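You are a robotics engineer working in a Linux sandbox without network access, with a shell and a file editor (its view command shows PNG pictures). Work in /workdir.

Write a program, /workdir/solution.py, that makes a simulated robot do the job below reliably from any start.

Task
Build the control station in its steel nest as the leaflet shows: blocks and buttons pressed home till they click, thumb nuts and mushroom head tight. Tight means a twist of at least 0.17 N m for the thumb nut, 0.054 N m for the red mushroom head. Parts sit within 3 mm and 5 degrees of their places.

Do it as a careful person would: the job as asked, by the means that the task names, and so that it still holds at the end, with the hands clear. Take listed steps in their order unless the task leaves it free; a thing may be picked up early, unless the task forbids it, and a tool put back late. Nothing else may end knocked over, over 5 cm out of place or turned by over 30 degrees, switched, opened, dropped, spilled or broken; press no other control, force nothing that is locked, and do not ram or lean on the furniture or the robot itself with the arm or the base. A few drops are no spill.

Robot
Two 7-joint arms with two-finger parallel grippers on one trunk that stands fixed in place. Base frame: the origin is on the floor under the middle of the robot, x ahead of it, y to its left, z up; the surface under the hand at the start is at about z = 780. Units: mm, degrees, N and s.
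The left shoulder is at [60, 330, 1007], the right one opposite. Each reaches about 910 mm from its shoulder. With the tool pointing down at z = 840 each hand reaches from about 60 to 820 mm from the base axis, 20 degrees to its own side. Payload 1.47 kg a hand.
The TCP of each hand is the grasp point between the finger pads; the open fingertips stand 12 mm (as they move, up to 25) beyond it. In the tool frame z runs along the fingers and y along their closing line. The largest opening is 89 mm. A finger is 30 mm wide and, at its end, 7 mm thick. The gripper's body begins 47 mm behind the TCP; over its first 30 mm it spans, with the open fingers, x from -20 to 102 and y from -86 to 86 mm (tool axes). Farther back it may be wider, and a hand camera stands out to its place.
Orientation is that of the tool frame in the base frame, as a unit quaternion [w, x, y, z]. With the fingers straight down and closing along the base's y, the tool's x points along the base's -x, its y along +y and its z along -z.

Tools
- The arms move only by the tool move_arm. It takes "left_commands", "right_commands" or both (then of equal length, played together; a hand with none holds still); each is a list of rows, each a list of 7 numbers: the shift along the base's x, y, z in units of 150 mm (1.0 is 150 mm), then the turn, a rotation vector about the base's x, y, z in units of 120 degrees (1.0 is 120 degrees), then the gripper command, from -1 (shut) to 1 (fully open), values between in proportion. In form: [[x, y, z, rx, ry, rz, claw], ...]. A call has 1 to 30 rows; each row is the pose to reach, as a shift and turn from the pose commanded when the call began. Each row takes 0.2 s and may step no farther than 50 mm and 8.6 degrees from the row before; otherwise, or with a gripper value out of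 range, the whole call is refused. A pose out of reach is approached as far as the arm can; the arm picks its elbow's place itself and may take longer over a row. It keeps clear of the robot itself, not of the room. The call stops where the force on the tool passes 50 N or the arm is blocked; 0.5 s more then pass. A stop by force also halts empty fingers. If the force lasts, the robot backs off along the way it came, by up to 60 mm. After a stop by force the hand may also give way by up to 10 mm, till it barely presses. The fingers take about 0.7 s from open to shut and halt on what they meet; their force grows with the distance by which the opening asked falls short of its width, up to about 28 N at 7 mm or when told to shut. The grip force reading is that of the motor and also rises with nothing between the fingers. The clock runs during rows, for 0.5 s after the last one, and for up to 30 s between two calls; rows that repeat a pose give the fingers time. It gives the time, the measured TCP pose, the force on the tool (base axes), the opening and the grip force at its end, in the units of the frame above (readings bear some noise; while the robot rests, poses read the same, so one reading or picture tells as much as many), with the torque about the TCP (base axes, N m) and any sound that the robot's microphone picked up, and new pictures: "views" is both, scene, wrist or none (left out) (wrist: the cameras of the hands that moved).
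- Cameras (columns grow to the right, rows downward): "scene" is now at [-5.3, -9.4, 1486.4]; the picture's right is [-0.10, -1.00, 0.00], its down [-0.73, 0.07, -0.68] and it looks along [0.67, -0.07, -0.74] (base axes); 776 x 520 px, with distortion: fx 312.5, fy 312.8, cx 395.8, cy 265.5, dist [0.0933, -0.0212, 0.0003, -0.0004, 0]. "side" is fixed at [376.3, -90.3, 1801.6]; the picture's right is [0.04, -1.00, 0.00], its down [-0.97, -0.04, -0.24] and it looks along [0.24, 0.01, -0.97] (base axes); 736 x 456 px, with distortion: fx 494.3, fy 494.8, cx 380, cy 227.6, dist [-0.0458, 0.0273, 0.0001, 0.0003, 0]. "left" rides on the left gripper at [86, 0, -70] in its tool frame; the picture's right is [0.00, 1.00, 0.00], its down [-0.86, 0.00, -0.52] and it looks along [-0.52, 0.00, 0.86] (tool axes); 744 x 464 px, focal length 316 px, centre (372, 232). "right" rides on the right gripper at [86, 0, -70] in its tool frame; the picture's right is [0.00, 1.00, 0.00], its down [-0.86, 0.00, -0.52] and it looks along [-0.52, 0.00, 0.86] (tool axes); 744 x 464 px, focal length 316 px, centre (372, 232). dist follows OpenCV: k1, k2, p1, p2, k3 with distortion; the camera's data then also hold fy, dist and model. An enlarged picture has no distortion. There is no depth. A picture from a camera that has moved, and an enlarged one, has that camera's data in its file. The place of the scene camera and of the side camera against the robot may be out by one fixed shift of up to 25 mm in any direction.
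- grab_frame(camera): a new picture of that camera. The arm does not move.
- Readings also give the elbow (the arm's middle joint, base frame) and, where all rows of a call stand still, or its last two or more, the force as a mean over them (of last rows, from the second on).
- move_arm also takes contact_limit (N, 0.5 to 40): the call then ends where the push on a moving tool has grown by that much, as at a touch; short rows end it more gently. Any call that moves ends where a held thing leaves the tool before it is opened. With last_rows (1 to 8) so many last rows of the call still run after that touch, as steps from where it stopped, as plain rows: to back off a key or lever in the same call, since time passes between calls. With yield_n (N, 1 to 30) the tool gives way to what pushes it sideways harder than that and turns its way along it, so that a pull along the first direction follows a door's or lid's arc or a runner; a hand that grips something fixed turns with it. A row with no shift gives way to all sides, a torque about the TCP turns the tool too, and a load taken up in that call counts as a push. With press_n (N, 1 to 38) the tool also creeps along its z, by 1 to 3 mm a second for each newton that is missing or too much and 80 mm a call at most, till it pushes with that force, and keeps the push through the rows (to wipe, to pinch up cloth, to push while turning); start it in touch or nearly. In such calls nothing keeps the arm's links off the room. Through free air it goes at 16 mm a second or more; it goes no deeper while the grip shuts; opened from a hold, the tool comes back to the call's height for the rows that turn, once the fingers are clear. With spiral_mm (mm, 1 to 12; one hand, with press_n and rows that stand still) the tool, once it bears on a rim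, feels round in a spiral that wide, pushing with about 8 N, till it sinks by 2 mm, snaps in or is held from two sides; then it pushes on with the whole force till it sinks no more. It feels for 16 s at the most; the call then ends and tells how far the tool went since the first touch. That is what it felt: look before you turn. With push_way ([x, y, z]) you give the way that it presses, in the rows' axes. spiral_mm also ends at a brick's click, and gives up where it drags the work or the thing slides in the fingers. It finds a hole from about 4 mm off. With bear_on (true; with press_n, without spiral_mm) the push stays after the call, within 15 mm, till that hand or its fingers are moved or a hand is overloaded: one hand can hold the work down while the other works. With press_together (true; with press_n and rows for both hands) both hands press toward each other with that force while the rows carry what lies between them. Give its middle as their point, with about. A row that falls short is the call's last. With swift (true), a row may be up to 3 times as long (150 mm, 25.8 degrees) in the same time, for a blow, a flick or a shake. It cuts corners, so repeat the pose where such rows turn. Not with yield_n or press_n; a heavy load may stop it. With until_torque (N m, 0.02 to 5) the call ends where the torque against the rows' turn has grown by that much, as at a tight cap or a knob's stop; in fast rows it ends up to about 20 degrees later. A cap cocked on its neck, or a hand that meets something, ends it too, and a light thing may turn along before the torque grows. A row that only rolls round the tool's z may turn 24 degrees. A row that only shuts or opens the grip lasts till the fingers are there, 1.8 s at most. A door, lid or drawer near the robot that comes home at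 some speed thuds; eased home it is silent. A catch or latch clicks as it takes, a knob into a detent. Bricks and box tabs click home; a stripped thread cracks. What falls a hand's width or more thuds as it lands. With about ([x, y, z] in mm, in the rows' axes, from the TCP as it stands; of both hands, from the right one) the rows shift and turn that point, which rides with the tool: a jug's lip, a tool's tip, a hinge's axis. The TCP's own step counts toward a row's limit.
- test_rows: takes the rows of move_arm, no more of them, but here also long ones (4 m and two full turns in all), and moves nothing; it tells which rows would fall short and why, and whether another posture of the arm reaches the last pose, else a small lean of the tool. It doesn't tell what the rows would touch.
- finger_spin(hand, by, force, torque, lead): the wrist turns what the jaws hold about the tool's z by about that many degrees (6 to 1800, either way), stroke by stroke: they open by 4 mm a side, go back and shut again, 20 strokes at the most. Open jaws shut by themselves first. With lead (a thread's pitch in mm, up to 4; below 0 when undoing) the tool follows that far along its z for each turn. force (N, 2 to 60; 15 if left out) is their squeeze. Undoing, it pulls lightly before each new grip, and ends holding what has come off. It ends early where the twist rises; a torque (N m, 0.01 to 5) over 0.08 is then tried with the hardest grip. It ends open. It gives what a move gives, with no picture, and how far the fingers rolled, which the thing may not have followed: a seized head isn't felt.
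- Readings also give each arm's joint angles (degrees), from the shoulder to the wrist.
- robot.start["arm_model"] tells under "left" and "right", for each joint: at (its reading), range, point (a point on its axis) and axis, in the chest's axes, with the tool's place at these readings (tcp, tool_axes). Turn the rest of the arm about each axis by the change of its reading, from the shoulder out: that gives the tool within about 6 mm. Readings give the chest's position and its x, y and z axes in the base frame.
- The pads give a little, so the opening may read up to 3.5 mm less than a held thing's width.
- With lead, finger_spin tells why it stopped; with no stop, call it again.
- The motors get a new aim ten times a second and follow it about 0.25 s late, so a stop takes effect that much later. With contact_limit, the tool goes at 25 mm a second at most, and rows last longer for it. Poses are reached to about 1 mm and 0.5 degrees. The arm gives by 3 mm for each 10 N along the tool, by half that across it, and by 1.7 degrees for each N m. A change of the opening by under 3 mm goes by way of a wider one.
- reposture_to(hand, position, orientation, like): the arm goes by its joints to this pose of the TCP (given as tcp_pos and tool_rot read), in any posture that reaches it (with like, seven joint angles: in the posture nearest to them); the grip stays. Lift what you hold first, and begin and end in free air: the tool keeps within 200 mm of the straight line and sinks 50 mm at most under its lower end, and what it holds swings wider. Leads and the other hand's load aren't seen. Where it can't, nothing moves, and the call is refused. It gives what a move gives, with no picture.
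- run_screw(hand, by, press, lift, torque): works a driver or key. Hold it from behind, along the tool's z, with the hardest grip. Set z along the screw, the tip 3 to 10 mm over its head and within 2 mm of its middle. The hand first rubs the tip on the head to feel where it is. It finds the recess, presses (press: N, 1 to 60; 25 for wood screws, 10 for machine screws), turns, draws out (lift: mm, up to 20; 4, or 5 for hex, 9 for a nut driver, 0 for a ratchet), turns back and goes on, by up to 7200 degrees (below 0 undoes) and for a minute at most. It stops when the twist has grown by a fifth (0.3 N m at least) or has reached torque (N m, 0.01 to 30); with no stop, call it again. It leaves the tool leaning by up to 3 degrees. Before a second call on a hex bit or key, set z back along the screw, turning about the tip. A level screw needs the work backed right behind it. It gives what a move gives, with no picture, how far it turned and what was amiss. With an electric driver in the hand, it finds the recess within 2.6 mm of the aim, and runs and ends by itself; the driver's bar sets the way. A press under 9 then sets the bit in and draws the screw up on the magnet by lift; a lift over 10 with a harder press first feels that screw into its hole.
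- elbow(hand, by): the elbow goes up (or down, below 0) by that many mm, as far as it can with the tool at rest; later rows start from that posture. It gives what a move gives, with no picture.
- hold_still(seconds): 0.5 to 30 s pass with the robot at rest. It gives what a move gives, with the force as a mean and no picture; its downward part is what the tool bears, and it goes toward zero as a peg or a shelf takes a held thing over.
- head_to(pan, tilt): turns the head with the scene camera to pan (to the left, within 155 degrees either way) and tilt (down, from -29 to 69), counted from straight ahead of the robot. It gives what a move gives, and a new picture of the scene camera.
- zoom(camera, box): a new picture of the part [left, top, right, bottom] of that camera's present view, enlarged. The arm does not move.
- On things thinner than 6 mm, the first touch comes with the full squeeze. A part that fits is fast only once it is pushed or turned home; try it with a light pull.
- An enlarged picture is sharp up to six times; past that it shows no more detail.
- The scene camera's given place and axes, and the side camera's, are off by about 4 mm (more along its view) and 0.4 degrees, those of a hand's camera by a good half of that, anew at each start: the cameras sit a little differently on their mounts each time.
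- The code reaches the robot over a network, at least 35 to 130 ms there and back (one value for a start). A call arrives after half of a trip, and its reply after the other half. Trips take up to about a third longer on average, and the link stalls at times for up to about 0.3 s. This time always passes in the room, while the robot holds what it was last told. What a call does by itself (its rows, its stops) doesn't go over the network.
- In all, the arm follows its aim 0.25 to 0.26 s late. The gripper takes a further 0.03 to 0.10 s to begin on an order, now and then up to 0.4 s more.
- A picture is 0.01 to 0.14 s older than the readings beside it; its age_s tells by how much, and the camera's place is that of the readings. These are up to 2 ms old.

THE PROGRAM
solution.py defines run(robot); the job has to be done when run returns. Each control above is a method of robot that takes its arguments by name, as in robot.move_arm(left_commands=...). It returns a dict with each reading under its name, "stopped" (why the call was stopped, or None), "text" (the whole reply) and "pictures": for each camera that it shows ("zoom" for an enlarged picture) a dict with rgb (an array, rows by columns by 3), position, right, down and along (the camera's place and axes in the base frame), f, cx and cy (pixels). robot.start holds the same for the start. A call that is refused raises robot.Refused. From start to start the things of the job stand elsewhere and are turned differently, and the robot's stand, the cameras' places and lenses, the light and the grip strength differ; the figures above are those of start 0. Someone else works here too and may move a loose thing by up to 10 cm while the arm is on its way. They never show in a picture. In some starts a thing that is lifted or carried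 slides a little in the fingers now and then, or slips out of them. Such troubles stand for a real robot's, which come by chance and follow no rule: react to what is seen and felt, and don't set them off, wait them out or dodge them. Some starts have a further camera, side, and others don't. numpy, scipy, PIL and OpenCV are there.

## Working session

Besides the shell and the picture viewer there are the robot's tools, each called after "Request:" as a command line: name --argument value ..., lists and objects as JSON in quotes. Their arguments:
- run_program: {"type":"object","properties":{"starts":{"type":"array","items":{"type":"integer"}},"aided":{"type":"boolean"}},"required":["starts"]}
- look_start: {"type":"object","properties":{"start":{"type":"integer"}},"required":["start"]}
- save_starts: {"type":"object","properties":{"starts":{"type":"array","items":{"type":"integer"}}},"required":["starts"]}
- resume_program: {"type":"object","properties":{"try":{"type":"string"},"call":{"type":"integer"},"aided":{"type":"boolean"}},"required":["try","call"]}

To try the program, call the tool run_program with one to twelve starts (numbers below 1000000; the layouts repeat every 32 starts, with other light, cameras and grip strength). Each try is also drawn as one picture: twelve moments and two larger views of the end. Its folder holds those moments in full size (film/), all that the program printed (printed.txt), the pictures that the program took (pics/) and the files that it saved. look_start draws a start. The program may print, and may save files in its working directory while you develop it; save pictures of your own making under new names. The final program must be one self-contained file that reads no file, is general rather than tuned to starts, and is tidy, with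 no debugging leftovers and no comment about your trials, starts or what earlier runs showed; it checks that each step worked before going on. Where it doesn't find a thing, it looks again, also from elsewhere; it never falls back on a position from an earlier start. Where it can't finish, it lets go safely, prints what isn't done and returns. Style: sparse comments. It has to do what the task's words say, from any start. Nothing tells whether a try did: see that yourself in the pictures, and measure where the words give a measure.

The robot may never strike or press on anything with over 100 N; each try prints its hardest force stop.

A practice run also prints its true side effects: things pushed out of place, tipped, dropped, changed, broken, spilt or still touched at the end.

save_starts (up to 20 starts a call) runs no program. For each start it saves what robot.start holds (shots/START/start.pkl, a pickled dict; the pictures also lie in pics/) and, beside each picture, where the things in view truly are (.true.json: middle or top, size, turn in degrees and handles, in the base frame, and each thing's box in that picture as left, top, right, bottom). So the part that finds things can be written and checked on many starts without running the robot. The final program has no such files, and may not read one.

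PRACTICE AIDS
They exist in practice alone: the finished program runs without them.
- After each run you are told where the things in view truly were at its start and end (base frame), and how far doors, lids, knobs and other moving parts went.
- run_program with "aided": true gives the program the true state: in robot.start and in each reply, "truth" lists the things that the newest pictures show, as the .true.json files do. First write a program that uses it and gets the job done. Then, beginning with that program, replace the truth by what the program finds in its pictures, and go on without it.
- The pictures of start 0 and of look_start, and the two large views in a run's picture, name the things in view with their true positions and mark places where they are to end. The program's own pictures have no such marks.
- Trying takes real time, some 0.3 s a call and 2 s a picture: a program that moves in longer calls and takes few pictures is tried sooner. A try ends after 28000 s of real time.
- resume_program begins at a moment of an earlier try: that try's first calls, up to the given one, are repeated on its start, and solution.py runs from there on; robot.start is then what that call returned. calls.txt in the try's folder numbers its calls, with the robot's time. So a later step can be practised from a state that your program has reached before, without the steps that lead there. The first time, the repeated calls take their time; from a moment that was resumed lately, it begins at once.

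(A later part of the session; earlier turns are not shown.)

```bash
cd /workdir; for s in 8 10 11 12; do echo == $s; awk '/PLAN mushroom/{f=1} f' runs/033_start$s/log.txt | grep -vE "went|moved|off seat|MOVE OFF|settle" | cut -c1-150 | head -32; tail -1 runs/033_start$s/log.txt; done
```

```text
== 8
[ 794 c476] PLAN mushroom head [489. -30. 784.] direct left cost 0.0 w 40 op 52 [0. 0. 7.] lean 0 real 1553
[ 800 c478]   POSTURE right [-20 -37   0 129   0  88  69] aside 2
[ 805 c480] TROUBLE it is not where it was
[ 805 c480]   confirm #104 mushroom head sc 0.81 [489.5 -29.8 783.8] err xy [-29.5  63.2] foot -0.2 yaw 0.0 tilt 0.0/0
[ 829 c491] search (False,) {} 1s views [105, 108] missing []
[ 829 c491]    found mushroom head 0.83 [521. -96. 784.] err xy [ 0.6 -0.3] foot -0.2 yaw 0.0 tilt 0.0/0
[ 829 c491] PLAN mushroom head [521. -96. 784.] direct left cost 0.5 w 40 op 47 [0. 0. 7.] lean 0 real 1589
[ 835 c493]   POSTURE right [-20 -37   0 129   0  88  70] aside 2
[ 839 c495]   confirm #109 mushroom head sc 0.92 [520.1 -95.8 783.8] err xy [0.  0.2] foot -0.2 yaw 0.0 tilt 0.0/0
[ 843 c497]   feel False [ 0.3 -0.1 -1. ] F [ 0.5 -0.2 -0.4]
[ 847 c501]   load #110 mushroom head sc 0.78 [519.9 -95.6 784. ] err xy [-0.1  0.4] foot 0.0 yaw 0.0 tilt 0.0/0
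[ 849 c502]   feel False [ 0.2  0.3 -0. ] F [ 1.  -0.1 -0.7]
[ 851 c504]   load #111 mushroom head sc 0.79 [610.1 172.9 902.9] err xy [ 0.  -0.1] foot 0.8 yaw 0.0 tilt 0.0/1
[ 851 c504]   base #111 stop actuator sc 0.90 [597.1 131.9 831.6] err xy [ 0.1 -0.1] foot -0.4 yaw 0.0 tilt 0.0/0
[ 854 c507]   load #112 mushroom head sc 0.75 [597.1 131.3 877.6] err xy [0.1 0.4] foot -0.4 yaw 0.0 tilt 0.0/0
[ 854 c507]   base #112 stop actuator sc 0.89 [597.1 131.9 831.6] err xy [ 0.1 -0.1] foot -0.4 yaw 0.0 tilt 0.0/0
[ 859 c511]   press 1.5 [-0.2  0.3 15.9] -> [ 0.2  0.1 11. ] F [-1.3  0.3  0.3] w 39.4
[ 860 c512]   slide 1.5 [ 0.2  0.1 11. ] -> [-0.1 -0.1  8.3] F [-0.6  0.2 -0.8] w 39.4
[ 862 c513]   press 1.5 [-0.1 -0.1  8.3] -> [0.1 0.2 7.7] F [ 0.7 -0.7  1. ] w 39.4
[ 864 c516]   verify #113 mushroom head sc 0.82 [596.9 132.2 867.3] err xy [-0.   0.2] foot -0.7 yaw 0.0 tilt 0.0/0
[ 864 c516] STROKE left 305 15 [0. 0. 7.] op 52 lean 0
[ 886 c520]   press 1.5 [596.9 132.1 898.2] -> [597.3 131.8 896.5] F [-1.1 -0.9  1.2] w 39.4
[ 909 c532]   roll 290 did 274.4 [596.7 132.  895.1] T [-0.01  0.    0.04] F [-0.7 -0.5 -0.8] w 39.6
[ 919 c537]   roll 290 did 274.3 [597.4 132.4 894.9] T [ 0.02 -0.03  0.  ] F [ 0.8 -0.7  0.1] w 39.9
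[ 929 c543]    > move_arm ['heard: pop']
[ 986 c573]   roll 40 did 37.7 [596.7 132.4 891. ] T [-0.02  0.    0.02] F [-0.3  0.9 -0.1] w 38.9
[ 993 c578]   roll 290 did 274.5 [596.6 132.1 891. ] T [-0.01  0.    0.03] F [-0.3  0.   0.2] w 39.7
[1000 c583]   verify #114 mushroom head sc 0.52 [598.  130.7 859.7] err xy [ 2.  -1.3] foot -4.3 yaw 0.0 tilt 0.1/0
[1000 c583] TROUBLE it is not tight
[1000 c583] STROKE left 305 15 [0. 0. 7.] op 52 lean 0
[1018 c588]   press 1.5 [598.6 130.9 891.4] -> [598.5 130.7 889.5] F [ 0.  -0.7  0.5] w 39.7
[1021 c589]   roll 290 did 273.8 [597.9 130.6 889.2] T [ 0.05 -0.01  0.01] F [-0.5 -0.7  0.4] w 39.7
[2717 c1552] END real 4551 cpu 297 rss 410
== 10
[ 876 c500] PLAN mushroom head [ 678. -236.  784.] direct right cost 2.1 w 40 op 52 [0. 0. 7.] lean 12 real 1637
[ 885 c503]   confirm #110 mushroom head sc 0.91 [ 678.  -236.5  783.6] err xy [ 0.  -0.5] foot -0.4 yaw 0.0 tilt 0.0/0
[ 889 c505]   feel False [ 0.3  0.3 -0.3] F [ 0.1 -1.2 -0.2]
[ 893 c509]   load #111 mushroom head sc 0.85 [ 677.7 -236.8  783.7] err xy [-0.2 -0.7] foot -0.3 yaw 0.0 tilt 0.0/0
[ 895 c510]   feel False [0.6 0.2 0.4] F [0.7 0.  0.3]
[ 898 c512]   load #112 mushroom head sc 0.84 [508.9 207.3 901.6] err xy [-0.1 -0.7] foot -0.4 yaw 0.0 tilt 0.0/0
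[ 898 c512]   base #112 stop actuator sc 0.89 [541.6 180.3 831.7] err xy [-0.4 -0.8] foot -0.3 yaw 0.0 tilt 0.1/0
[ 901 c515]   load #113 mushroom head sc 0.84 [541.3 179.9 878.3] err xy [-0.7 -0.1] foot -0.7 yaw 0.0 tilt 0.0/0
[ 901 c515]   base #113 stop actuator sc 0.87 [541.5 180.3 831.7] err xy [-0.4 -0.7] foot -0.3 yaw 0.0 tilt 0.1/0
[ 904 c517]   press 1.5 [ 0.1 -0.3 16.2] -> [-0.1  0.  10.8] F [ 1.1 -0.3 -0.2] w 40.2
[ 906 c518]   slide 1.5 [-0.1  0.  10.8] -> [-0.2  0.3  7.8] F [ 0.  -0.4 -0.8] w 40.2
[ 908 c519]   press 1.5 [-0.2  0.3  7.8] -> [-0.3  0.1  6.4] F [-0.4  1.4  1.4] w 40.2
[ 910 c522]   verify #114 mushroom head sc 0.92 [541.4 180.5 867.2] err xy [ 0.4 -0.5] foot -0.8 yaw 0.0 tilt 0.0/0
[ 910 c522] STROKE left 308 18 [0. 0. 7.] op 52 lean 0
[ 938 c528]   press 1.5 [541.3 180.7 897.7] -> [541.6 180.8 896.1] F [ 0.  -0.1 -0.1] w 39.6
[ 941 c529]   roll 290 did 264.3 [541.1 181.3 896.2] T [0.02 0.01 0.02] F [-0.7  0.1 -0.8] w 39.7
[ 951 c534]   roll 290 did 263.7 [541.1 180.7 896.8] T [ 0.04  0.   -0.01] F [-1.5  1.9 -0.7] w 40.3
[ 962 c539]    > move_arm ['heard: pop']
[ 962 c539]   roll 290 did 264.8 [541.3 180.1 896.4] T [ 0.05 -0.03  0.  ] F [-0.5 -1.  -0.6] w 39.9
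[ 972 c544]   roll 290 did 265.0 [541.4 180.6 894.5] T [-0.05  0.03  0.  ] F [-0.2  0.2 -0.2] w 39.9
[ 982 c549]   roll 290 did 264.3 [541.1 180.2 894.2] T [-0.01 -0.01 -0.01] F [-0.6 -0.1  0.2] w 39.7
[ 992 c554]   roll 290 did 264.2 [541.3 181.2 893.2] T [-0.02  0.01 -0.01] F [-0.1  0.   0.1] w 39.8
[1002 c559]   roll 290 did 264.2 [541.8 180.3 891.9] T [ 0.03  0.   -0.01] F [-0.6 -0.4 -0.6] w 39.7
[1041 c580]   roll 40 did 38.1 [541.3 180.6 891. ] T [0.01 0.   0.02] F [-0.1  0.8 -0.6] w 39.1
[1056 c590]   verify #115 mushroom head sc 0.38 [541.2 180.4 859.7] err xy [ 0.2 -0.6] foot -6.3 yaw 0.0 tilt 0.0/0
[1056 c590] TROUBLE it is not tight
[1056 c590] STROKE left 308 18 [0. 0. 7.] op 52 lean 0
[1076 c594]   press 1.5 [541.  180.2 890.8] -> [540.9 180.5 888.7] F [ 0.1 -0.1  0.2] w 39.3
[1080 c595]   roll 290 did 264.5 [540.5 180.2 889.6] T [-0.03 -0.01 -0.01] F [ 0.5 -0.4 -0.4] w 39.8
[1088 c601]   roll 40 did 38.3 [541.5 180.2 890.6] T [ 0.02 -0.02  0.01] F [-0.7 -0.4  0.2] w 39.2
[1096 c606]   roll 290 did 264.6 [541.4 179.7 891.6] T [ 0.01 -0.02 -0.01] F [ 0.3 -0.4  0. ] w 39.8
[1104 c611]   roll 40 did 39.1 [541.3 180.8 891.4] T [ 0.03  0.   -0.03] F [ 0.7 -0.1 -1.4] w 39.6
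[3042 c1694] END real 4920 cpu 323 rss 417
== 11
[ 842 c526] PLAN mushroom head [ 465. -185.  784.] direct right cost 0.1 w 40 op 52 [0. 0. 7.] lean 0 real 1604
[ 846 c528]   confirm #106 mushroom head sc 0.91 [ 465.1 -185.1  784.1] err xy [ 0.1 -0.1] foot 0.1 yaw 0.0 tilt 0.0/0
[ 850 c531]   feel False [0.5 0.6 0.2] F [-0.1  0.   0.7]
[ 854 c535]   load #107 mushroom head sc 0.78 [ 464.7 -185.   784. ] err xy [-0.3  0. ] foot -0.0 yaw 0.0 tilt 0.0/0
[ 856 c536]   feel False [ 1.1 -0.2 -0.4] F [-0.4 -0.1 -0.2]
[ 859 c538]   load #108 mushroom head sc 0.78 [486.1 138.6 900.9] err xy [ 0.2 -0.3] foot -0.2 yaw 0.0 tilt 0.0/0
[ 859 c538]   base #108 stop actuator sc 0.94 [451.7 164.5 831.7] err xy [-0.3 -0.5] foot -0.3 yaw 0.0 tilt 0.1/0
[ 862 c541]   load #109 mushroom head sc 0.78 [452.1 165.2 877.2] err xy [0.1 0.2] foot 0.2 yaw 0.0 tilt 0.0/0
[ 862 c541]   base #109 stop actuator sc 0.91 [451.8 164.5 831.7] err xy [-0.2 -0.4] foot -0.3 yaw 0.0 tilt 0.1/0
[ 867 c545]   press 1.5 [ 0.4  0.  16.5] -> [ 0.2  0.6 12. ] F [ 0.3 -0.2 -0.6] w 39.8
[ 868 c546]   slide 1.5 [ 0.2  0.6 12. ] -> [ 0.4 -0.3  9.4] F [-1.5  0.2  0.2] w 39.8
[ 870 c547]   press 1.5 [ 0.4 -0.3  9.4] -> [0.5 0.3 7.8] F [-0.4  0.9  2.4] w 39.8
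[ 873 c550]   verify #110 mushroom head sc 0.86 [451.9 164.  867.4] err xy [-0.1 -1. ] foot -0.6 yaw 0.0 tilt 0.2/0
[ 873 c550] STROKE right 377 87 [0. 0. 7.] op 52 lean 0
[ 896 c555]   press 1.5 [452.4 163.9 899. ] -> [452.3 164.  898. ] F [-0.7  1.5  0.8] w 39.7
[ 899 c556]   roll 290 did 271.1 [453.4 163.5 897.2] T [-0.05 -0.06  0.03] F [-0.6 -0.3 -2.1] w 39.7
[ 910 c562]    > move_arm ['heard: pop']
[ 952 c585]   roll 290 did 271.0 [452.2 163.9 893.8] T [ 0.    0.   -0.02] F [-0.2 -0.4  0. ] w 39.7
[ 983 c601]   roll 290 did 270.8 [451.4 163.3 891.6] T [0.   0.02 0.01] F [-0.1 -0.2 -0.4] w 39.7
[1002 c612]   roll 40 did 37.1 [451.8 164.7 890.6] T [-0.01 -0.02  0.01] F [-1.2 -0.3  2.2] w 39.0
[1016 c622]   verify #111 mushroom head sc 0.36 [451.5 163.7 859.7] err xy [-0.5 -0.2] foot -8.4 yaw 0.0 tilt 0.1/0
[1016 c622] TROUBLE it is not tight
[1016 c622] STROKE right 377 87 [0. 0. 7.] op 52 lean 0
[1035 c627]   press 1.5 [450.9 163.7 889.8] -> [451.  163.9 887.3] F [-0.7  0.   0. ] w 39.0
[1047 c634]   roll 40 did 37.7 [451.7 164.  891.2] T [0.01 0.02 0.01] F [ 0.3 -0.3 -0.2] w 39.6
[1064 c645]   roll 40 did 37.4 [451.3 164.1 890.3] T [0.   0.02 0.  ] F [-0.1  0.1 -0.5] w 39.3
[1072 c650]   roll 290 did 271.1 [451.2 164.7 891.5] T [ 0.   -0.01  0.03] F [ 0.3  0.1 -0.6] w 39.6
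[1081 c656]   roll 40 did 37.1 [451.1 163.4 891.4] T [ 0.01  0.   -0.02] F [0.3 2.2 0. ] w 39.7
[1089 c661]   roll 290 did 271.0 [450.8 164.2 889.9] T [0.01 0.   0.  ] F [ 0.6 -0.9  0.4] w 39.6
[1097 c666]   roll 40 did 37.1 [451.6 163.8 891.3] T [-0.03 -0.03  0.04] F [ 0.8 -1.2  0.9] w 38.9
[1113 c677]   roll 40 did 37.2 [451.1 164.  891.6] T [ 0.03  0.   -0.02] F [ 0.1  0.5 -0.4] w 39.0
[1128 c687]   roll 40 did 37.2 [451.6 163.5 890.4] T [ 0.01 -0.02  0.03] F [ 0.5 -0.7 -0.3] w 39.1
[2438 c1482] END real 4016 cpu 287 rss 412
== 12
[ 846 c484] PLAN mushroom head [ 497. -196.  784.] direct right cost 0.0 w 40 op 52 [0. 0. 7.] lean 0 real 1622
[ 854 c487]   confirm #112 mushroom head sc 0.90 [ 496.7 -195.8  783.8] err xy [-0.4  0.2] foot -0.2 yaw 0.0 tilt 0.0/0
[ 858 c489]   feel False [-0.7 -0.1 -0.3] F [ 0.3  0.3 -0.3]
[ 862 c493]   load #113 mushroom head sc 0.76 [ 495.9 -196.   784. ] err xy [-0.1  0.1] foot -0.1 yaw 0.0 tilt 0.0/0
[ 864 c494]   feel False [-0.  -0.1  0.1] F [-0.6  0.2 -0.1]
[ 866 c496]   load #114 mushroom head sc 0.79 [470.9  98.9 901.3] err xy [-0.  -0.1] foot 0.3 yaw 0.0 tilt 0.0/0
[ 866 c496]   base #114 stop actuator sc 0.93 [500.9  67.6 831.8] err xy [-0.1 -0.4] foot -0.2 yaw 0.0 tilt 0.1/0
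[ 869 c499]   load #115 mushroom head sc 0.77 [500.8  67.1 877.3] err xy [-0.2  0.1] foot 0.3 yaw 0.0 tilt 0.0/0
[ 869 c499]   base #115 stop actuator sc 0.91 [500.9  67.6 831.8] err xy [-0.1 -0.4] foot -0.2 yaw 0.0 tilt 0.1/0
[ 872 c501]   press 1.5 [ 0.2 -0.1 16.4] -> [-0.  -0.3 11.8] F [-1.  -0.5 -0.4] w 40.1
[ 874 c502]   slide 1.5 [-0.  -0.3 11.8] -> [ 1.6  0.3 10.1] F [0.  0.5 0.9] w 40.1
[ 876 c503]   press 1.5 [ 1.6  0.3 10.1] -> [0.7 0.3 8.3] F [ 0.1 -0.2  1.2] w 40.1
[ 879 c506]   verify #116 mushroom head sc 0.83 [500.6  67.6 867.4] err xy [-0.4  0.6] foot -0.6 yaw 0.0 tilt 0.1/0
[ 879 c506] STROKE right 367 77 [0. 0. 7.] op 52 lean 0
[ 902 c511]   press 1.5 [500.7  68.5 898.2] -> [500.8  68.5 897.9] F [-0.3  0.2  1.7] w 39.8
[ 905 c512]   roll 290 did 269.8 [501.   67.5 896.6] T [0.   0.03 0.01] F [-0.5 -0.1 -0.3] w 39.6
[ 916 c517]   roll 290 did 270.3 [500.7  67.2 896.3] T [-0.01  0.03 -0.01] F [-0.2 -0.5 -1.8] w 39.7
[ 925 c522]    > move_arm ['heard: pop']
[ 935 c527]   roll 290 did 270.6 [500.8  67.7 894.7] T [ 0.02 -0.03 -0.02] F [ 0.5 -0.4 -1. ] w 39.7
[ 956 c537]   roll 290 did 270.1 [500.8  68.1 893.7] T [-0.01  0.    0.01] F [-0.3 -0.5 -0.8] w 39.8
[1005 c563]   roll 40 did 37.1 [500.5  68.1 891.5] T [ 0.   -0.02  0.  ] F [ 0.6  0.2 -0.3] w 39.8
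[1012 c568]   roll 290 did 270.3 [500.5  67.7 891.3] T [-0.01 -0.03  0.01] F [-0.9  0.1  0.3] w 39.7
[1019 c573]   verify #117 mushroom head sc 0.32 [500.9  67.8 859.9] err xy [-0.1  0.8] foot -6.2 yaw 0.0 tilt 0.1/0
[1019 c573] TROUBLE it is not tight
[1019 c573] STROKE left 294 4 [0. 0. 7.] op 52 lean 0
[1044 c576]   POSTURE right [-21 -37   0 129   0  88  69] aside 2
[1051 c580]   press 1.5 [500.3  67.9 891.6] -> [500.6  67.7 889.5] F [ 0.  -0.4  0. ] w 39.5
[1063 c586]   roll 40 did 37.8 [500.1  67.7 891.4] T [-0.03 -0.02  0.  ] F [ 0.6 -0.3  0.2] w 39.2
[1079 c596]   roll 40 did 38.9 [500.3  67.5 891.6] T [ 0.01 -0.05  0.02] F [ 0.5 -1.4  0.3] w 39.0
[1094 c606]   roll 40 did 38.6 [500.8  67.6 891. ] T [-0.03  0.   -0.01] F [-0.5  0.5 -0.2] w 39.6
[1111 c617]   roll 40 did 39.2 [501.3  67.9 891.1] T [0.01 0.02 0.03] F [ 0.3 -0.7  0.8] w 39.6
[1130 c630]   verify #118 mushroom head sc 0.36 [500.9  67.9 859.8] err xy [-0.1 -0.1] foot -6.2 yaw 0.0 tilt 0.1/0
[2403 c1374] END real 3992 cpu 337 rss 439
```

```bash
cd /workdir; ls; ls dev; wc -l dev/*.py; cat dev/r0.py; ls runs | tail -20
```

```text
dev
pics
runs
shots
solution.py
start0
a_base.py
b_shapes.py
c_vision.py
clash.py
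clean.py
d_arm.py
dims.py
dims2.py
e1.py
e2.py
e3.py
e4.py
e5.py
e6.py
e7.py
e8.py
e_bench.py
f_plan.py
g_task.py
geo0.py
lg.sh
lib.py
make.sh
mont.py
mounts.pkl
old_arm.py
r0.py
show.py
top.py
tri.py
v1.py
x0.py
x1.py
x2.py
x3.py
z_debug.py
   109 dev/a_base.py
   277 dev/b_shapes.py
   424 dev/c_vision.py
    15 dev/clash.py
  1779 dev/clean.py
   157 dev/d_arm.py
   103 dev/dims.py
     9 dev/dims2.py
    19 dev/e1.py
    19 dev/e2.py
    16 dev/e3.py
    24 dev/e4.py
    24 dev/e5.py
    13 dev/e6.py
    31 dev/e7.py
    45 dev/e8.py
   149 dev/e_bench.py
   181 dev/f_plan.py
   482 dev/g_task.py
    66 dev/geo0.py
    25 dev/lib.py
    11 dev/mont.py
   129 dev/old_arm.py
    31 dev/r0.py
    41 dev/show.py
    20 dev/top.py
    32 dev/tri.py
     7 dev/v1.py
    73 dev/x0.py
    32 dev/x1.py
    62 dev/x2.py
    75 dev/x3.py
   121 dev/z_debug.py
  4601 total
import numpy as np
from scipy.spatial.transform import Rotation
np.set_printoptions(suppress=True,precision=2,linewidth=200)
OUT=open('log.txt','w')
def say(*a): print(*a,file=OUT,flush=True)
class H:
    def __init__(s,robot,hand='right',ref=(449.7,-15.2,890.7)):
        s.robot,s.h,s.ref,s.claw,s.pops,s.snaps=robot,hand,np.array(ref),0,0,0; s.read(robot.start,'start')
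    def read(s,r,tag):
        h=s.h; s.r=r; s.p=np.array(r[h+'_tcp_pos']); w,x,y,z=r[h+'_tool_rot']; s.R=Rotation.from_quat([x,y,z,w]).as_matrix()
        s.F=np.array(r[h+'_contact_force']); s.T=np.array(r[h+'_wrist_torque']); s.w=r[h+'_gripper_width']; s.j=r[h+'_joint angles'][6]
        s.pop='pop' in r['text']; s.pops+=s.pop; s.snaps+='snap' in r['text']
        x=[l for l in r['text'].split('\n') if not l.startswith(('left','right','chest','head','clock'))]
        if tag or x: say(tag,*(s.p-s.ref).round(1),'F',*s.F,'T',*s.T,'w',s.w,'j',s.j,*x)
    def rows(s,rows,tag,**k):
        c=float(np.clip(2*s.claw/89-1,-1,1))
        R=[[float(v) for v in np.array(list(r)+[0]*(6-len(r)))/[150,150,150,120,120,120]]+[c] for r in rows]
        s.read(s.robot.move_arm(**{s.h+'_commands':R},**k),tag)
    def rel(s,d,tag='rel',step=10,**k):
        d=np.array(list(d)+[0]*(6-len(d)),float); n=int(1+max(np.linalg.norm(d[:3])/step,np.linalg.norm(d[3:])/8))
        s.rows([d*(i+1)/n for i in range(n)]+[d],tag,**k)
    def to(s,p,tag='to',**k): s.rel(s.ref+p-s.p,tag,**k)
    def grip(s,w,tag='grip'): s.claw=w; s.rows([[0]]*2,tag and '%s %s'%(tag,w))
    def press(s,f,n=6,**k): s.rows([[0]]*n,'press %s'%f,press_n=f,push_way=[0,0,-1],**k)
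    def turn(s,deg,step=23,tag='turn',**k):
        n=int(np.ceil(abs(deg)/step))
        if 'press_n' in k: k['push_way']=[0,0,-1]
        s.rows([np.r_[0,0,0,s.R[:,2]*deg*(i+1)/n] for i in range(n)],tag and '%s %s'%(tag,deg),**k)
    def tr(s):
        r=s.robot.zoom(camera=s.h,box=[100,0,644,339])
        say('   TRUE',*['%s %s z%d y%d t%s |'%(t['name'][-4:],np.round(t['centre'][:2]).astype(int),t['foot_top_z'][0],t['yaw'],t.get('tilt')) for t in r['truth'] if t['name'] in ('red mushroom head','stop actuator','station cover')])
018_start3
018_start4
019_start4
020_start4
021_start4
022_start4
023_start4
024_start4
025_start4
026_start4
027_start4
028_start4
029_start4
030_start4
031_start4
032_start4
033_start10
033_start11
033_start12
033_start8
```

```bash
cd /workdir; cat dev/g_task.py
```

```text
# ---------------------------------------------------------------- the job

class Step:
    """A part's seat on its base; it meets the base at entry over that seat, and a thread begins at thread."""

    def __init__(self, shape, base, offset, entry, hover=42, push=8, click=False, thread=0, pitch=0, torque=0, claw=0):
        self.shape, self.base, self.offset, self.entry, self.hover = shape, base, offset, entry, hover
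        self.push, self.click, self.thread, self.pitch, self.torque = push, click, thread, pitch, torque
        self.claw, self.part, self.turned, self.done = claw, None, 0, False

    def seat(self, bench):
        return bench.placed(self.base).pose @ self.offset


def leaflet():
    return [Step(BOX, NEST, Pose([0, 0, 10]), 8),
            *[Step(BLOCKS[colour], BOX, Pose([x, 0, 4]), 7, push=15, click=True) for colour, x in PLACES.items()],
            *[Step(GLAND, BOX, upright([104.5 * end, 0, 10], 90 - 90 * end), 20, push=6) for end in (1, -1)],
            Step(COVER, BOX, Pose([0, 0, 30]), 17, hover=48),
            *[Step(NUT, COVER, Pose([x, 0, 22]), 14, push=3, thread=6, pitch=1, torque=0.18) for x in STUDS],
            *[Step(BUTTONS[colour], COVER, Pose([x, 0, 12]), 10, push=14, click=True) for colour, x in PLACES.items()],
            # Only just gripped: a firm hand on the head would work the actuator out of its catch.
            Step(MUSHROOM, BUTTONS[RED], Pose([0, 0, 28]), 13, push=1.5, thread=7.5, pitch=1.25, torque=0.08, claw=39)]


SURVEY_BOX = 140, 0, 604, 289
STATIONS = [((560, 480, 320), -90, 0), ((560, 300, 320), -90, 0), ((530, 130, 320), -90, 0), ((470, 130, 260), 15, -20),
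            ((530, 150, 320), 90, 0), ((560, 350, 320), 90, 0), ((480, 380, 260), 45, -20)]
FAR_STATIONS = [((480, 380, 300), 40, -48), ((480, 130, 300), 10, -48)]
FEEL_AROUND = np.vstack([radius * rim(1, 0.5)[start::step, :2] for radius, start, step in ((0.8, 0, 3), (1.6, 1, 2), (2.4, 0, 1))])
TORQUE_NOISE = 0.09


class Scout:
    """Moves the hands about, and keeps the map of the bench up to date."""

    def __init__(self, robot):
        self.arms = [Arm(robot, "left"), Arm(robot, "right")]
        self.bench, self.leads = Bench(), []

    def park(self, arm):
        if not arm.pose.near(arm.rest, 10, 10):
            arm.move(*route(arm, Room(self.bench), arm.rest))
            if arm.elbow_aside > 60:
                arm.take_posture(arm.rest)

    def go(self, arm, goal):
        for other in self.arms:
            if other is not arm:
                self.park(other)
        room = Room(self.bench)
        arm.move(*route(arm, room, room.lifted(arm, goal)))
        if arm.elbow_aside > 150:
            arm.lift_elbow()

    def stereo_views(self, arm, pose):
        arm.claw, views = FULL_OPENING, []
        for side in (-1, 1):
            self.go(arm, pose.shifted(side * pose.R @ CAMERA.R @ [26, 14, 0]))
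            views.append(arm.view(SURVEY_BOX))
        return views

    def tour(self, shift=(0, 0, 0)):
        """Pairs of views down on the bench, and across it."""
        views, far_views = [], []
        for arm in self.arms:
            for stations, taken in ((STATIONS, views), (FAR_STATIONS, far_views)):
                for (x, y, z), yaw, lean in stations:
                    place = vec(x, y * arm.side, self.bench.height + z) + shift
                    taken += self.stereo_views(arm, tool_pose(place, yaw * arm.side, lean))
        return views, far_views

    def finger_close_up(self, arm):
        for yaw in (-50, 50, -90):
            self.go(arm, tool_pose([430, 250 * arm.side, self.bench.height + 150], yaw * arm.side))
            view = arm.look(arm.pose(vec(*product((-15, 15), (-59, 59), (-22, 14)))), margin=18)
            view.fingers = Thing(finger_shape(FULL_OPENING), view.tool)
            if calibrate_on_fingers(view) > 0.75:
                return view
        raise Trouble("the hand camera does not show its fingers clearly")

    def get_ready(self):
        bench = self.bench
        for arm in self.arms:
            arm.grip(FULL_OPENING)
            arm.take_posture(arm.rest)
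        close_ups = [self.finger_close_up(arm) for arm in self.arms]
        views, far_views = self.tour()
        for arm in self.arms:
            balance(arm.lens, [view for view in views if view.lens is arm.lens])
        bench.search(views, WORK_AREA)
        for rough, reaches in ((True, (6, 4, 3, 2, 1.5)), (False, (2, 1.5, 1))):
            level = [bench.laid(thing) for thing in bench.things
                     if thing.shape not in TRAYS and (rough or thing.level)]
            bench.height += calibrate(close_ups, views, level, reaches)
            bench.review(views)
        self.take_stock(views, far_views)

    def take_stock(self, views, far_views):
        self.bench.search(views, WORK_AREA)
        self.bench.map_out(views, far_views)
        self.leads = self.bench.lumps()[-5:]

    def look_around(self, point):
        arm = min(self.arms, key=lambda arm: np.linalg.norm(point - arm.shoulder))
        out = (point - arm.shoulder) * [1, 1, 0]
        place = arm.shoulder + unit(out) * np.clip(np.linalg.norm(out) - 30, 350, 580)
        place[0], place[2] = max(place[0], 340), self.bench.height + 250
        return [view for turn in (-60, 60) for view in self.stereo_views(arm, tool_pose(place, bearing(out) + turn))]

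    def lose(self, part):
        for group in (self.bench.loose, self.bench.built):
            if part in group:
                group.remove(part)
        self.leads.append(part.middle)

    def find(self, shape):
        """Follows up the leads on all that is missing, and if need be tours the bench again from other places."""
        bench = self.bench
        for shift in ((-40, 0, -30), (20, 0, 30), None):
            while self.leads and bench.missing():
                point = self.leads.pop()
                views = self.look_around(point)
                bench.review(views)
                for fallen in (False, True):
                    if bench.missing():
                        bench.search(views, (point[:2] - 170, point[:2] + 170), fallen)
            self.leads.clear()
            if any(thing.shape is shape for thing in bench.loose + bench.fixed):
                return
            if shift:
                views, far_views = self.tour(shift)
                bench.review(views)
                self.take_stock(views, far_views)
                self.leads += [thing.middle for thing in bench.built[:1]]
        raise Trouble(f"the {shape.name} was not found")


class Handler(Scout):
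    """Picks parts up and puts them down."""

    def confirm(self, arm, part):
        """Refits the part in a close picture."""
        view, others = arm.look(part.cloud, margin=25), self.bench.around(part)
        found = self.bench.refined(part, [view] + part.views[:4] * (not part.level), others)
        if judge(found, [view], others)[0] < CERTAIN:
            found = best([self.bench.refined(part, [view], others), self.bench.best_turned(part, [view])])
        if found.score < SURE:
            self.bench.refuted.append(part)
            self.lose(part)
            raise Trouble("it is not where it was")
        part.adopt(found)

    def sight_load(self, arm, view):
        """Updates where the part sits in the fingers; True if the picture shows it clearly."""
        shape, pose, axes = arm.held.shape, view.tool @ arm.held.pose, about_z(tool_yaw(view.tool))
        found = fit(Thing(shape, pose), [view], (1.5, 0.5, 0.05, 0.05, 0.05, 1), (), (2.5, 1.5, 1, 0.7), axes)
        if not found.pose.near(pose, 0.5, 1) or not 0 < arm.held.edge_score < found.edge_score + 0.1:
            starts = [nudged(pose, np.r_[0, 0, -drop, turn * axes[:, 1]], view.tool([0, 0, 15]))
                      for drop, turn in product((0, 4), (0, -10, 10))]
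            free = [fit(Thing(shape, start), [view], (3, 0.5, 3, 2, 8, 1), (), axes=axes) for start in starts]
            found = plainer(found, max(free, key=lambda thing: thing.edge_score))
        if found.edge_score > SURE:
            arm.held.pose, arm.held.edge_score = view.tool.inverse() @ found.pose, found.edge_score
        view.loads.append(Thing(shape, view.tool @ arm.held.pose))
        return found.edge_score > SURE

    def pick(self, part, transfer, claw):
        arm, grip = transfer.arm, transfer.grip
        planned = part.pose @ transfer.pick_spin @ grip.pose
        arm.claw = grip.opening
        self.go(arm, planned.raised(HOVER))
        self.confirm(arm, part)
        pose = part.pose @ transfer.pick_spin
        tool = pose @ grip.pose
        if not tool.near(planned, 12, 15) or effort(arm, tool) + Room(self.bench, part).crowding(tool, grip) == np.inf:
            raise Trouble("it needs another grip")
        arm.settle(tool.raised(HOVER - 10), 0.8, 2)
        if arm.feel(tool, 4) and not arm.pose.near(tool, 3, 3):
            self.lose(part)
            raise Trouble("something is in the way of the fingers")
        if not arm.pose.near(tool, 1.5, 2):
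            arm.feel(tool, 4)
        arm.grip(0)
        if abs(arm.width - grip.width + 1) > 3.5:
            self.lose(part)
            raise Trouble("the fingers missed it")
        if claw:
            arm.grip(grip.opening)
            arm.grip(claw)
        x, _, z = arm.pose.inverse()(pose.p)
        self.bench.loose.remove(part)
        arm.held = Thing(part.shape, Pose([x, 0, z], grip.pose.R.T))
        if not self.sight_load(arm, arm.look(part.cloud)) or arm.feel(arm.aim.raised(22), 10):
            self.lose(self.let_go(arm))
            raise Trouble("the fingers have no good hold")

    def let_go(self, arm, play=7):
        part, arm.held = arm.load, None
        arm.grip(arm.width + play)
        return part

    def put_down(self, arm, pose):
        self.go(arm, pose.raised(HOVER) @ arm.held.pose.inverse())
        clear = self.sight_load(arm, arm.look(arm.load.cloud))
        tool = pose @ arm.held.pose.inverse()
        arm.feel(tool.raised(-5), 3)
        early = arm.pose.p[2] - tool.p[2]
        if early > 12 and not arm.tried[arm.held]:
            arm.tried[arm.held] += 1
            self.bench.bare[np.linalg.norm(self.bench.bare[:, :2] - pose.p[:2], axis=1) < 60, 2] = 0
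            raise Trouble("the spot is taken")
        part = self.bench.laid(self.let_go(arm))
        self.bench.loose.append(part)
        if early > 4 or not clear:
            self.lose(part)
        arm.move(arm.aim.raised(HOVER), step=20)

    def empty_hands(self):
        for arm in self.arms:
            if arm.held and arm.claw:
                arm.grip(0)
            if arm.held and arm.width < 10:
                self.lose(self.let_go(arm))
            elif arm.held:
                room, shape, hold = Room(self.bench), arm.held.shape, arm.held.pose.inverse()
                rests = [max(shape.rests, key=lambda rest: rest[2] @ arm.load.pose.R[2])]
                poses = (spot @ spin for spot in free_spots(room, shape, arm.pose.p, rests) for spin in spins(shape))
                fitting = (pose for pose in poses if effort(arm, pose @ hold) < 2 and room.for_arm(arm, pose @ hold) > 1)
                self.put_down(arm, next(fitting, self.bench.laid(arm.load).pose))
            elif arm.claw == 0:
                arm.grip(arm.width + 8)

    def relay(self, part, seat=None):
        """A move to a free spot: upright and in reach of the seat, or on its side if it stands on its head."""
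        room, shape, overturned = Room(self.bench, part), part.shape, part.pose.tilt > 135
        source, goal = Site(room, shape, part.pose), seat and Site(room, shape, seat)
        near = (part.pose.p + seat.p) / 2 if seat and part.pose.tilt < 45 else part.pose.p
        for spot in islice(free_spots(room, shape, near, shape.rests[1:-1] if overturned else shape.rests[:1]), 60):
            stop = Site(room, shape, spot)
            if overturned or not seat or best_transfer(self.arms, stop, goal, 9):
                there = best_transfer(self.arms, source, stop, 24)
                if there:
                    return there
        return None

    def plan(self, shape, seat):
        """The next move: a part to its seat, or to a spot from where it can get there, or a neighbour out of its way."""
        parts, moves = [thing for thing in self.bench.loose if thing.shape is shape], []
        for part in parts:
            room = Room(self.bench, part)
            direct = best_transfer(self.arms, Site(room, shape, part.pose), Site(room, shape, seat), 14)
            relay = None if direct and direct.cost < 9 else self.relay(part, seat)
            moves += [(move.cost + 5 * (move is relay), part, move, move is direct) for move in (direct, relay) if move]
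        if moves:
            return min(moves, key=first)[1:]
        centres = vec(seat.p, *[part.middle for part in parts])
        for distance, other in sorted(((gap(other.cloud, centres, centres), other) for other in self.bench.loose), key=first):
            relay = distance < 60 and other not in parts and self.relay(other)
            if relay:
                return other, relay, False
        for part in parts:
            self.bench.refuted.append(part)
            self.lose(part)
        raise Trouble("no hand can get hold of it")


class Builder(Handler):
    """Puts the parts in their places."""

    def __init__(self, robot):
        super().__init__(robot)
        self.steps = leaflet()

    def sight_seat(self, step, views):
        base = self.bench.placed(step.base)
        found = fit(base, views, (1.5, 1.5, 0.05, 0.05, 0.05, 0.3), self.bench.around(base), (4, 2.5, 1.5, 1, 0.7))
        return (found if found.edge_score > SURE else base).pose @ step.offset

    def feel_in(self, arm, step, seat):
        """Slides the part about under a light push till it sinks in; True if it did."""
        push = min(3, step.push)
        arm.press(push, rows=6)
        for offset in FEEL_AROUND:
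            miss = arm.load.pose.p - seat.p
            if miss[2] < step.entry - 2.8:
                return True
            caught = miss[2] < step.entry - 1.5 or np.linalg.norm(arm.force[:2]) > 5
            arm.press(push, rows=3, slide=0.15 * arm.force[:2] if caught else np.clip(offset - miss[:2], -2, 2))
        return False

    def enter(self, arm, step, transfer):
        """Brings the held part over its seat and lowers it in; gives the seat as seen from close by."""
        def tool(height):
            return (seat @ transfer.goal_spin).raised(height) @ arm.held.pose.inverse()

        def sight():
            views.append(arm.look(arm.load.cloud, window))
            if not self.sight_load(arm, views[-1]):
                raise Trouble("it sits badly in the fingers")
            return self.sight_seat(step, views)

        seat, views, aside = step.seat(self.bench), [], min(70, step.shape.radius + 12)
        window = self.bench.placed(step.base).cloud
        window = window[np.linalg.norm(window - seat.p, axis=1) < step.shape.radius + 35]
        self.go(arm, min((tool(step.hover) @ Pose([0, y, 0]) for y in (-aside, aside)), key=arm.strain))
        seat = sight()
        for _ in range(2):
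            if effort(arm, tool(step.thread)) + Room(self.bench).crowding(tool(step.thread), transfer.grip) == np.inf:
                raise Trouble("it cannot be put in with this hold")
            arm.move(tool(step.hover))
            arm.move(tool(step.entry + 5), step=15)
            seat = sight()
            arm.settle(tool(step.entry + 3))
            if self.feel_in(arm, step, seat):
                return seat
            arm.move(tool(step.entry + 8), step=15)
            seat = sight()
        raise Trouble("it does not go in")

    def push_home(self, arm, step, seat, clicks):
        for push in (step.push, step.push + 10 * step.click, step.push + 18 * step.click):
            arm.press(push, rows=8)
            down = arm.load.pose.p[2] - seat.p[2] < step.thread + 2.5
            if arm.clicks > clicks if step.click else down:
                return
        arm.press(1)
        if not step.click or not arm.feel(arm.aim.raised(8), 5) or not down:
            arm.feel(arm.aim.raised(step.entry + 5), 10)
            if arm.stopped:
                self.lose(self.let_go(arm))
            raise Trouble("it does not go home")

    def seated(self, step, part, views, height):
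        """The part as the views show it, if that is at this height over its seat."""
        seat, others = step.seat(self.bench).raised(height), self.bench.around(part)
        expected = min((seat @ spin for spin in spins(step.shape)), key=lambda pose: np.linalg.norm(pose.R - part.pose.R))
        found = fit(Thing(step.shape, expected), views, (1, 1, 0.3, 0.3, 0.3, 1), others, (2.5, 1.5, 1))
        return found if found.score > DOUBTFUL and found.pose.near(expected, 2.8, 4) else None

    def verify(self, arm, step, part, height=0):
        arm.move(arm.aim.raised(50), step=20)
        return (self.seated(step, part, [arm.look(part.cloud, margin=40)], height)
                or self.seated(step, part, self.look_around(part.middle), height))

    def install(self, arm, step, transfer):
        clicks = arm.clicks
        self.push_home(arm, step, self.enter(arm, step, transfer), clicks)
        part = self.let_go(arm, transfer.grip.opening - transfer.grip.width)
        step.part = self.verify(arm, step, part, step.thread) or (part if step.click else None)
        if step.part is None:
            self.lose(part)
            raise Trouble("it is not in its place")
        self.bench.built.append(step.part)
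        step.turned, step.done = 0, not step.thread

    def widest_stroke(self, step):
        """The arm, the grip and the yaws between which the part is best turned."""
        room, place, strokes = Room(self.bench, step.part), step.seat(self.bench).p, []
        for arm, grip in product(self.arms, [grip for grip in GRIPS[step.shape] if grip.centred and grip.cost < 4]):
            yaws = bearing(place - arm.shoulder) + 180 + np.arange(145, -146, -10)
            tools = [upright(place, yaw) @ grip.pose for yaw in yaws]
            costs = [max(effort(arm, tool), room.crowding(tool, grip) - 6) for tool in tools]
            for free, run_of in groupby(zip(costs, yaws), key=lambda pair: pair[0] < np.inf):
                own_costs, own_yaws = zip(*run_of)
                if free and len(own_yaws) > 4:
                    cost = 60 / len(own_yaws) + np.mean(own_costs) + grip.cost + arm.tried[step]
                    strokes.append((cost + arm.pose.near(arm.rest, 10, 10), arm, grip, own_yaws[0], own_yaws[-1]))
        if not strokes:
            raise Trouble("no hand can turn it")
        return min(strokes, key=first)[1:]

    def tighten(self, arm, step, most, about):
        """Turns on in small steps; True as soon as the readings leave no doubt that it is tight."""
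        twists = []
        for _ in range(int(most / 2.5)):
            arm.turn(2.5, about)
            twists.append(arm.torque[2])
            if any(np.mean(twists[-n:]) - TORQUE_NOISE / np.sqrt(n) > step.torque for n in range(1, len(twists) + 1)):
                return True
            if len(twists) > 11 and np.mean(twists[-12:]) < 0.3 * step.torque:
                break
        return False

    def nip_up(self, arm, step, most, about):
        """Tightens with fingers that slip before they can do harm; True if the twist was reached."""
        arm.turn(min(40, most - 15), about, until_torque=step.torque)
        tight = "torque" in arm.stopped
        if tight:
            arm.turn(15, about)
        return tight

    def screw(self, step):
        """Turns the part down its thread stroke by stroke, and the last bit gently."""
        arm, grip, start, end = self.widest_stroke(step)
        arm.tried[step] += 1
        place, felt = step.part.pose.p * [1, 1, 0] + step.seat(self.bench).p * UP, False
        about, needed = None if grip.pose.tilt > 179 else place, 360 * step.thread / step.pitch
        finish = self.nip_up if step.claw else self.tighten
        arm.claw = grip.opening
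        self.go(arm, upright(place, start).raised(step.thread + 30) @ grip.pose)
        for count in range(int((needed + 1440) / (start - end))):
            height = max(0, step.thread * (1 - step.turned / needed) - 0.5)
            arm.settle(upright(place, start).raised(height) @ grip.pose, 0.6, 2)
            arm.grip(max(0, step.claw - 0.8 * felt))
            if abs(arm.width - grip.width) > 4:
                break
            if felt and finish(arm, step, min(100, start - end), about):
                step.done = True
                break
            if not felt:
                if count == 0:
                    arm.press(step.push, rows=4)
                arm.turn(start - end, about, until_torque=0.62 * step.torque)
            stroke = (start - tool_yaw(arm.pose) + 10) % 360 - 10
            step.turned += stroke
            felt = not felt and step.turned > needed * (0.6 if "torque" in arm.stopped else 1.25)
            arm.grip(grip.opening)
            arm.turn(-max(stroke, 1), about)
        arm.grip(grip.opening)
        down = self.verify(arm, step, step.part)
        step.done = step.done and down is not None
        if down:
            step.part.adopt(down)
            step.turned = max(step.turned, 0.7 * needed)
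        elif any(self.verify(arm, step, step.part, height) for height in (step.thread, step.thread / 2)):
            step.turned = min(step.turned, needed / 3)
        else:
            self.lose(step.part)
            step.part = None
        if not step.done:
            raise Trouble("it is not tight")

    def advance(self, step):
        self.empty_hands()
        if step.part:
            return self.screw(step)
        self.find(step.shape)
        part, transfer, direct = self.plan(step.shape, step.seat(self.bench).raised(step.thread))
        transfer.arm.tried[transfer.grip] += 1
        self.pick(part, transfer, step.claw * direct)
        if direct:
            self.install(transfer.arm, step, transfer)
        else:
            self.put_down(transfer.arm, transfer.goal)
        transfer.arm.tried[transfer.grip] -= 1

    def build(self):
        self.get_ready()
        self.find(NEST)
        for step in self.steps:
            for _ in range(14):
                if not step.done:
                    attempt(step.shape.name, self.advance, step)
            if not step.done:
                break

    def stand_clear(self):
        self.empty_hands()
        for arm in self.arms:
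            self.park(arm)


def attempt(what, action, *arguments):
    try:
        action(*arguments)
        return True
    except Trouble as trouble:
        print(f"{what}: {trouble}")
        return False


def run(robot):
    builder = Builder(robot)
    attempt("looking over the bench", builder.build)
    for _ in range(3):
        if attempt("standing clear", builder.stand_clear):
            break
    left = [step.shape.name for step in builder.steps if not step.done]
    print("Not done: " + ", ".join(left) if left else "The control station is built.")
```

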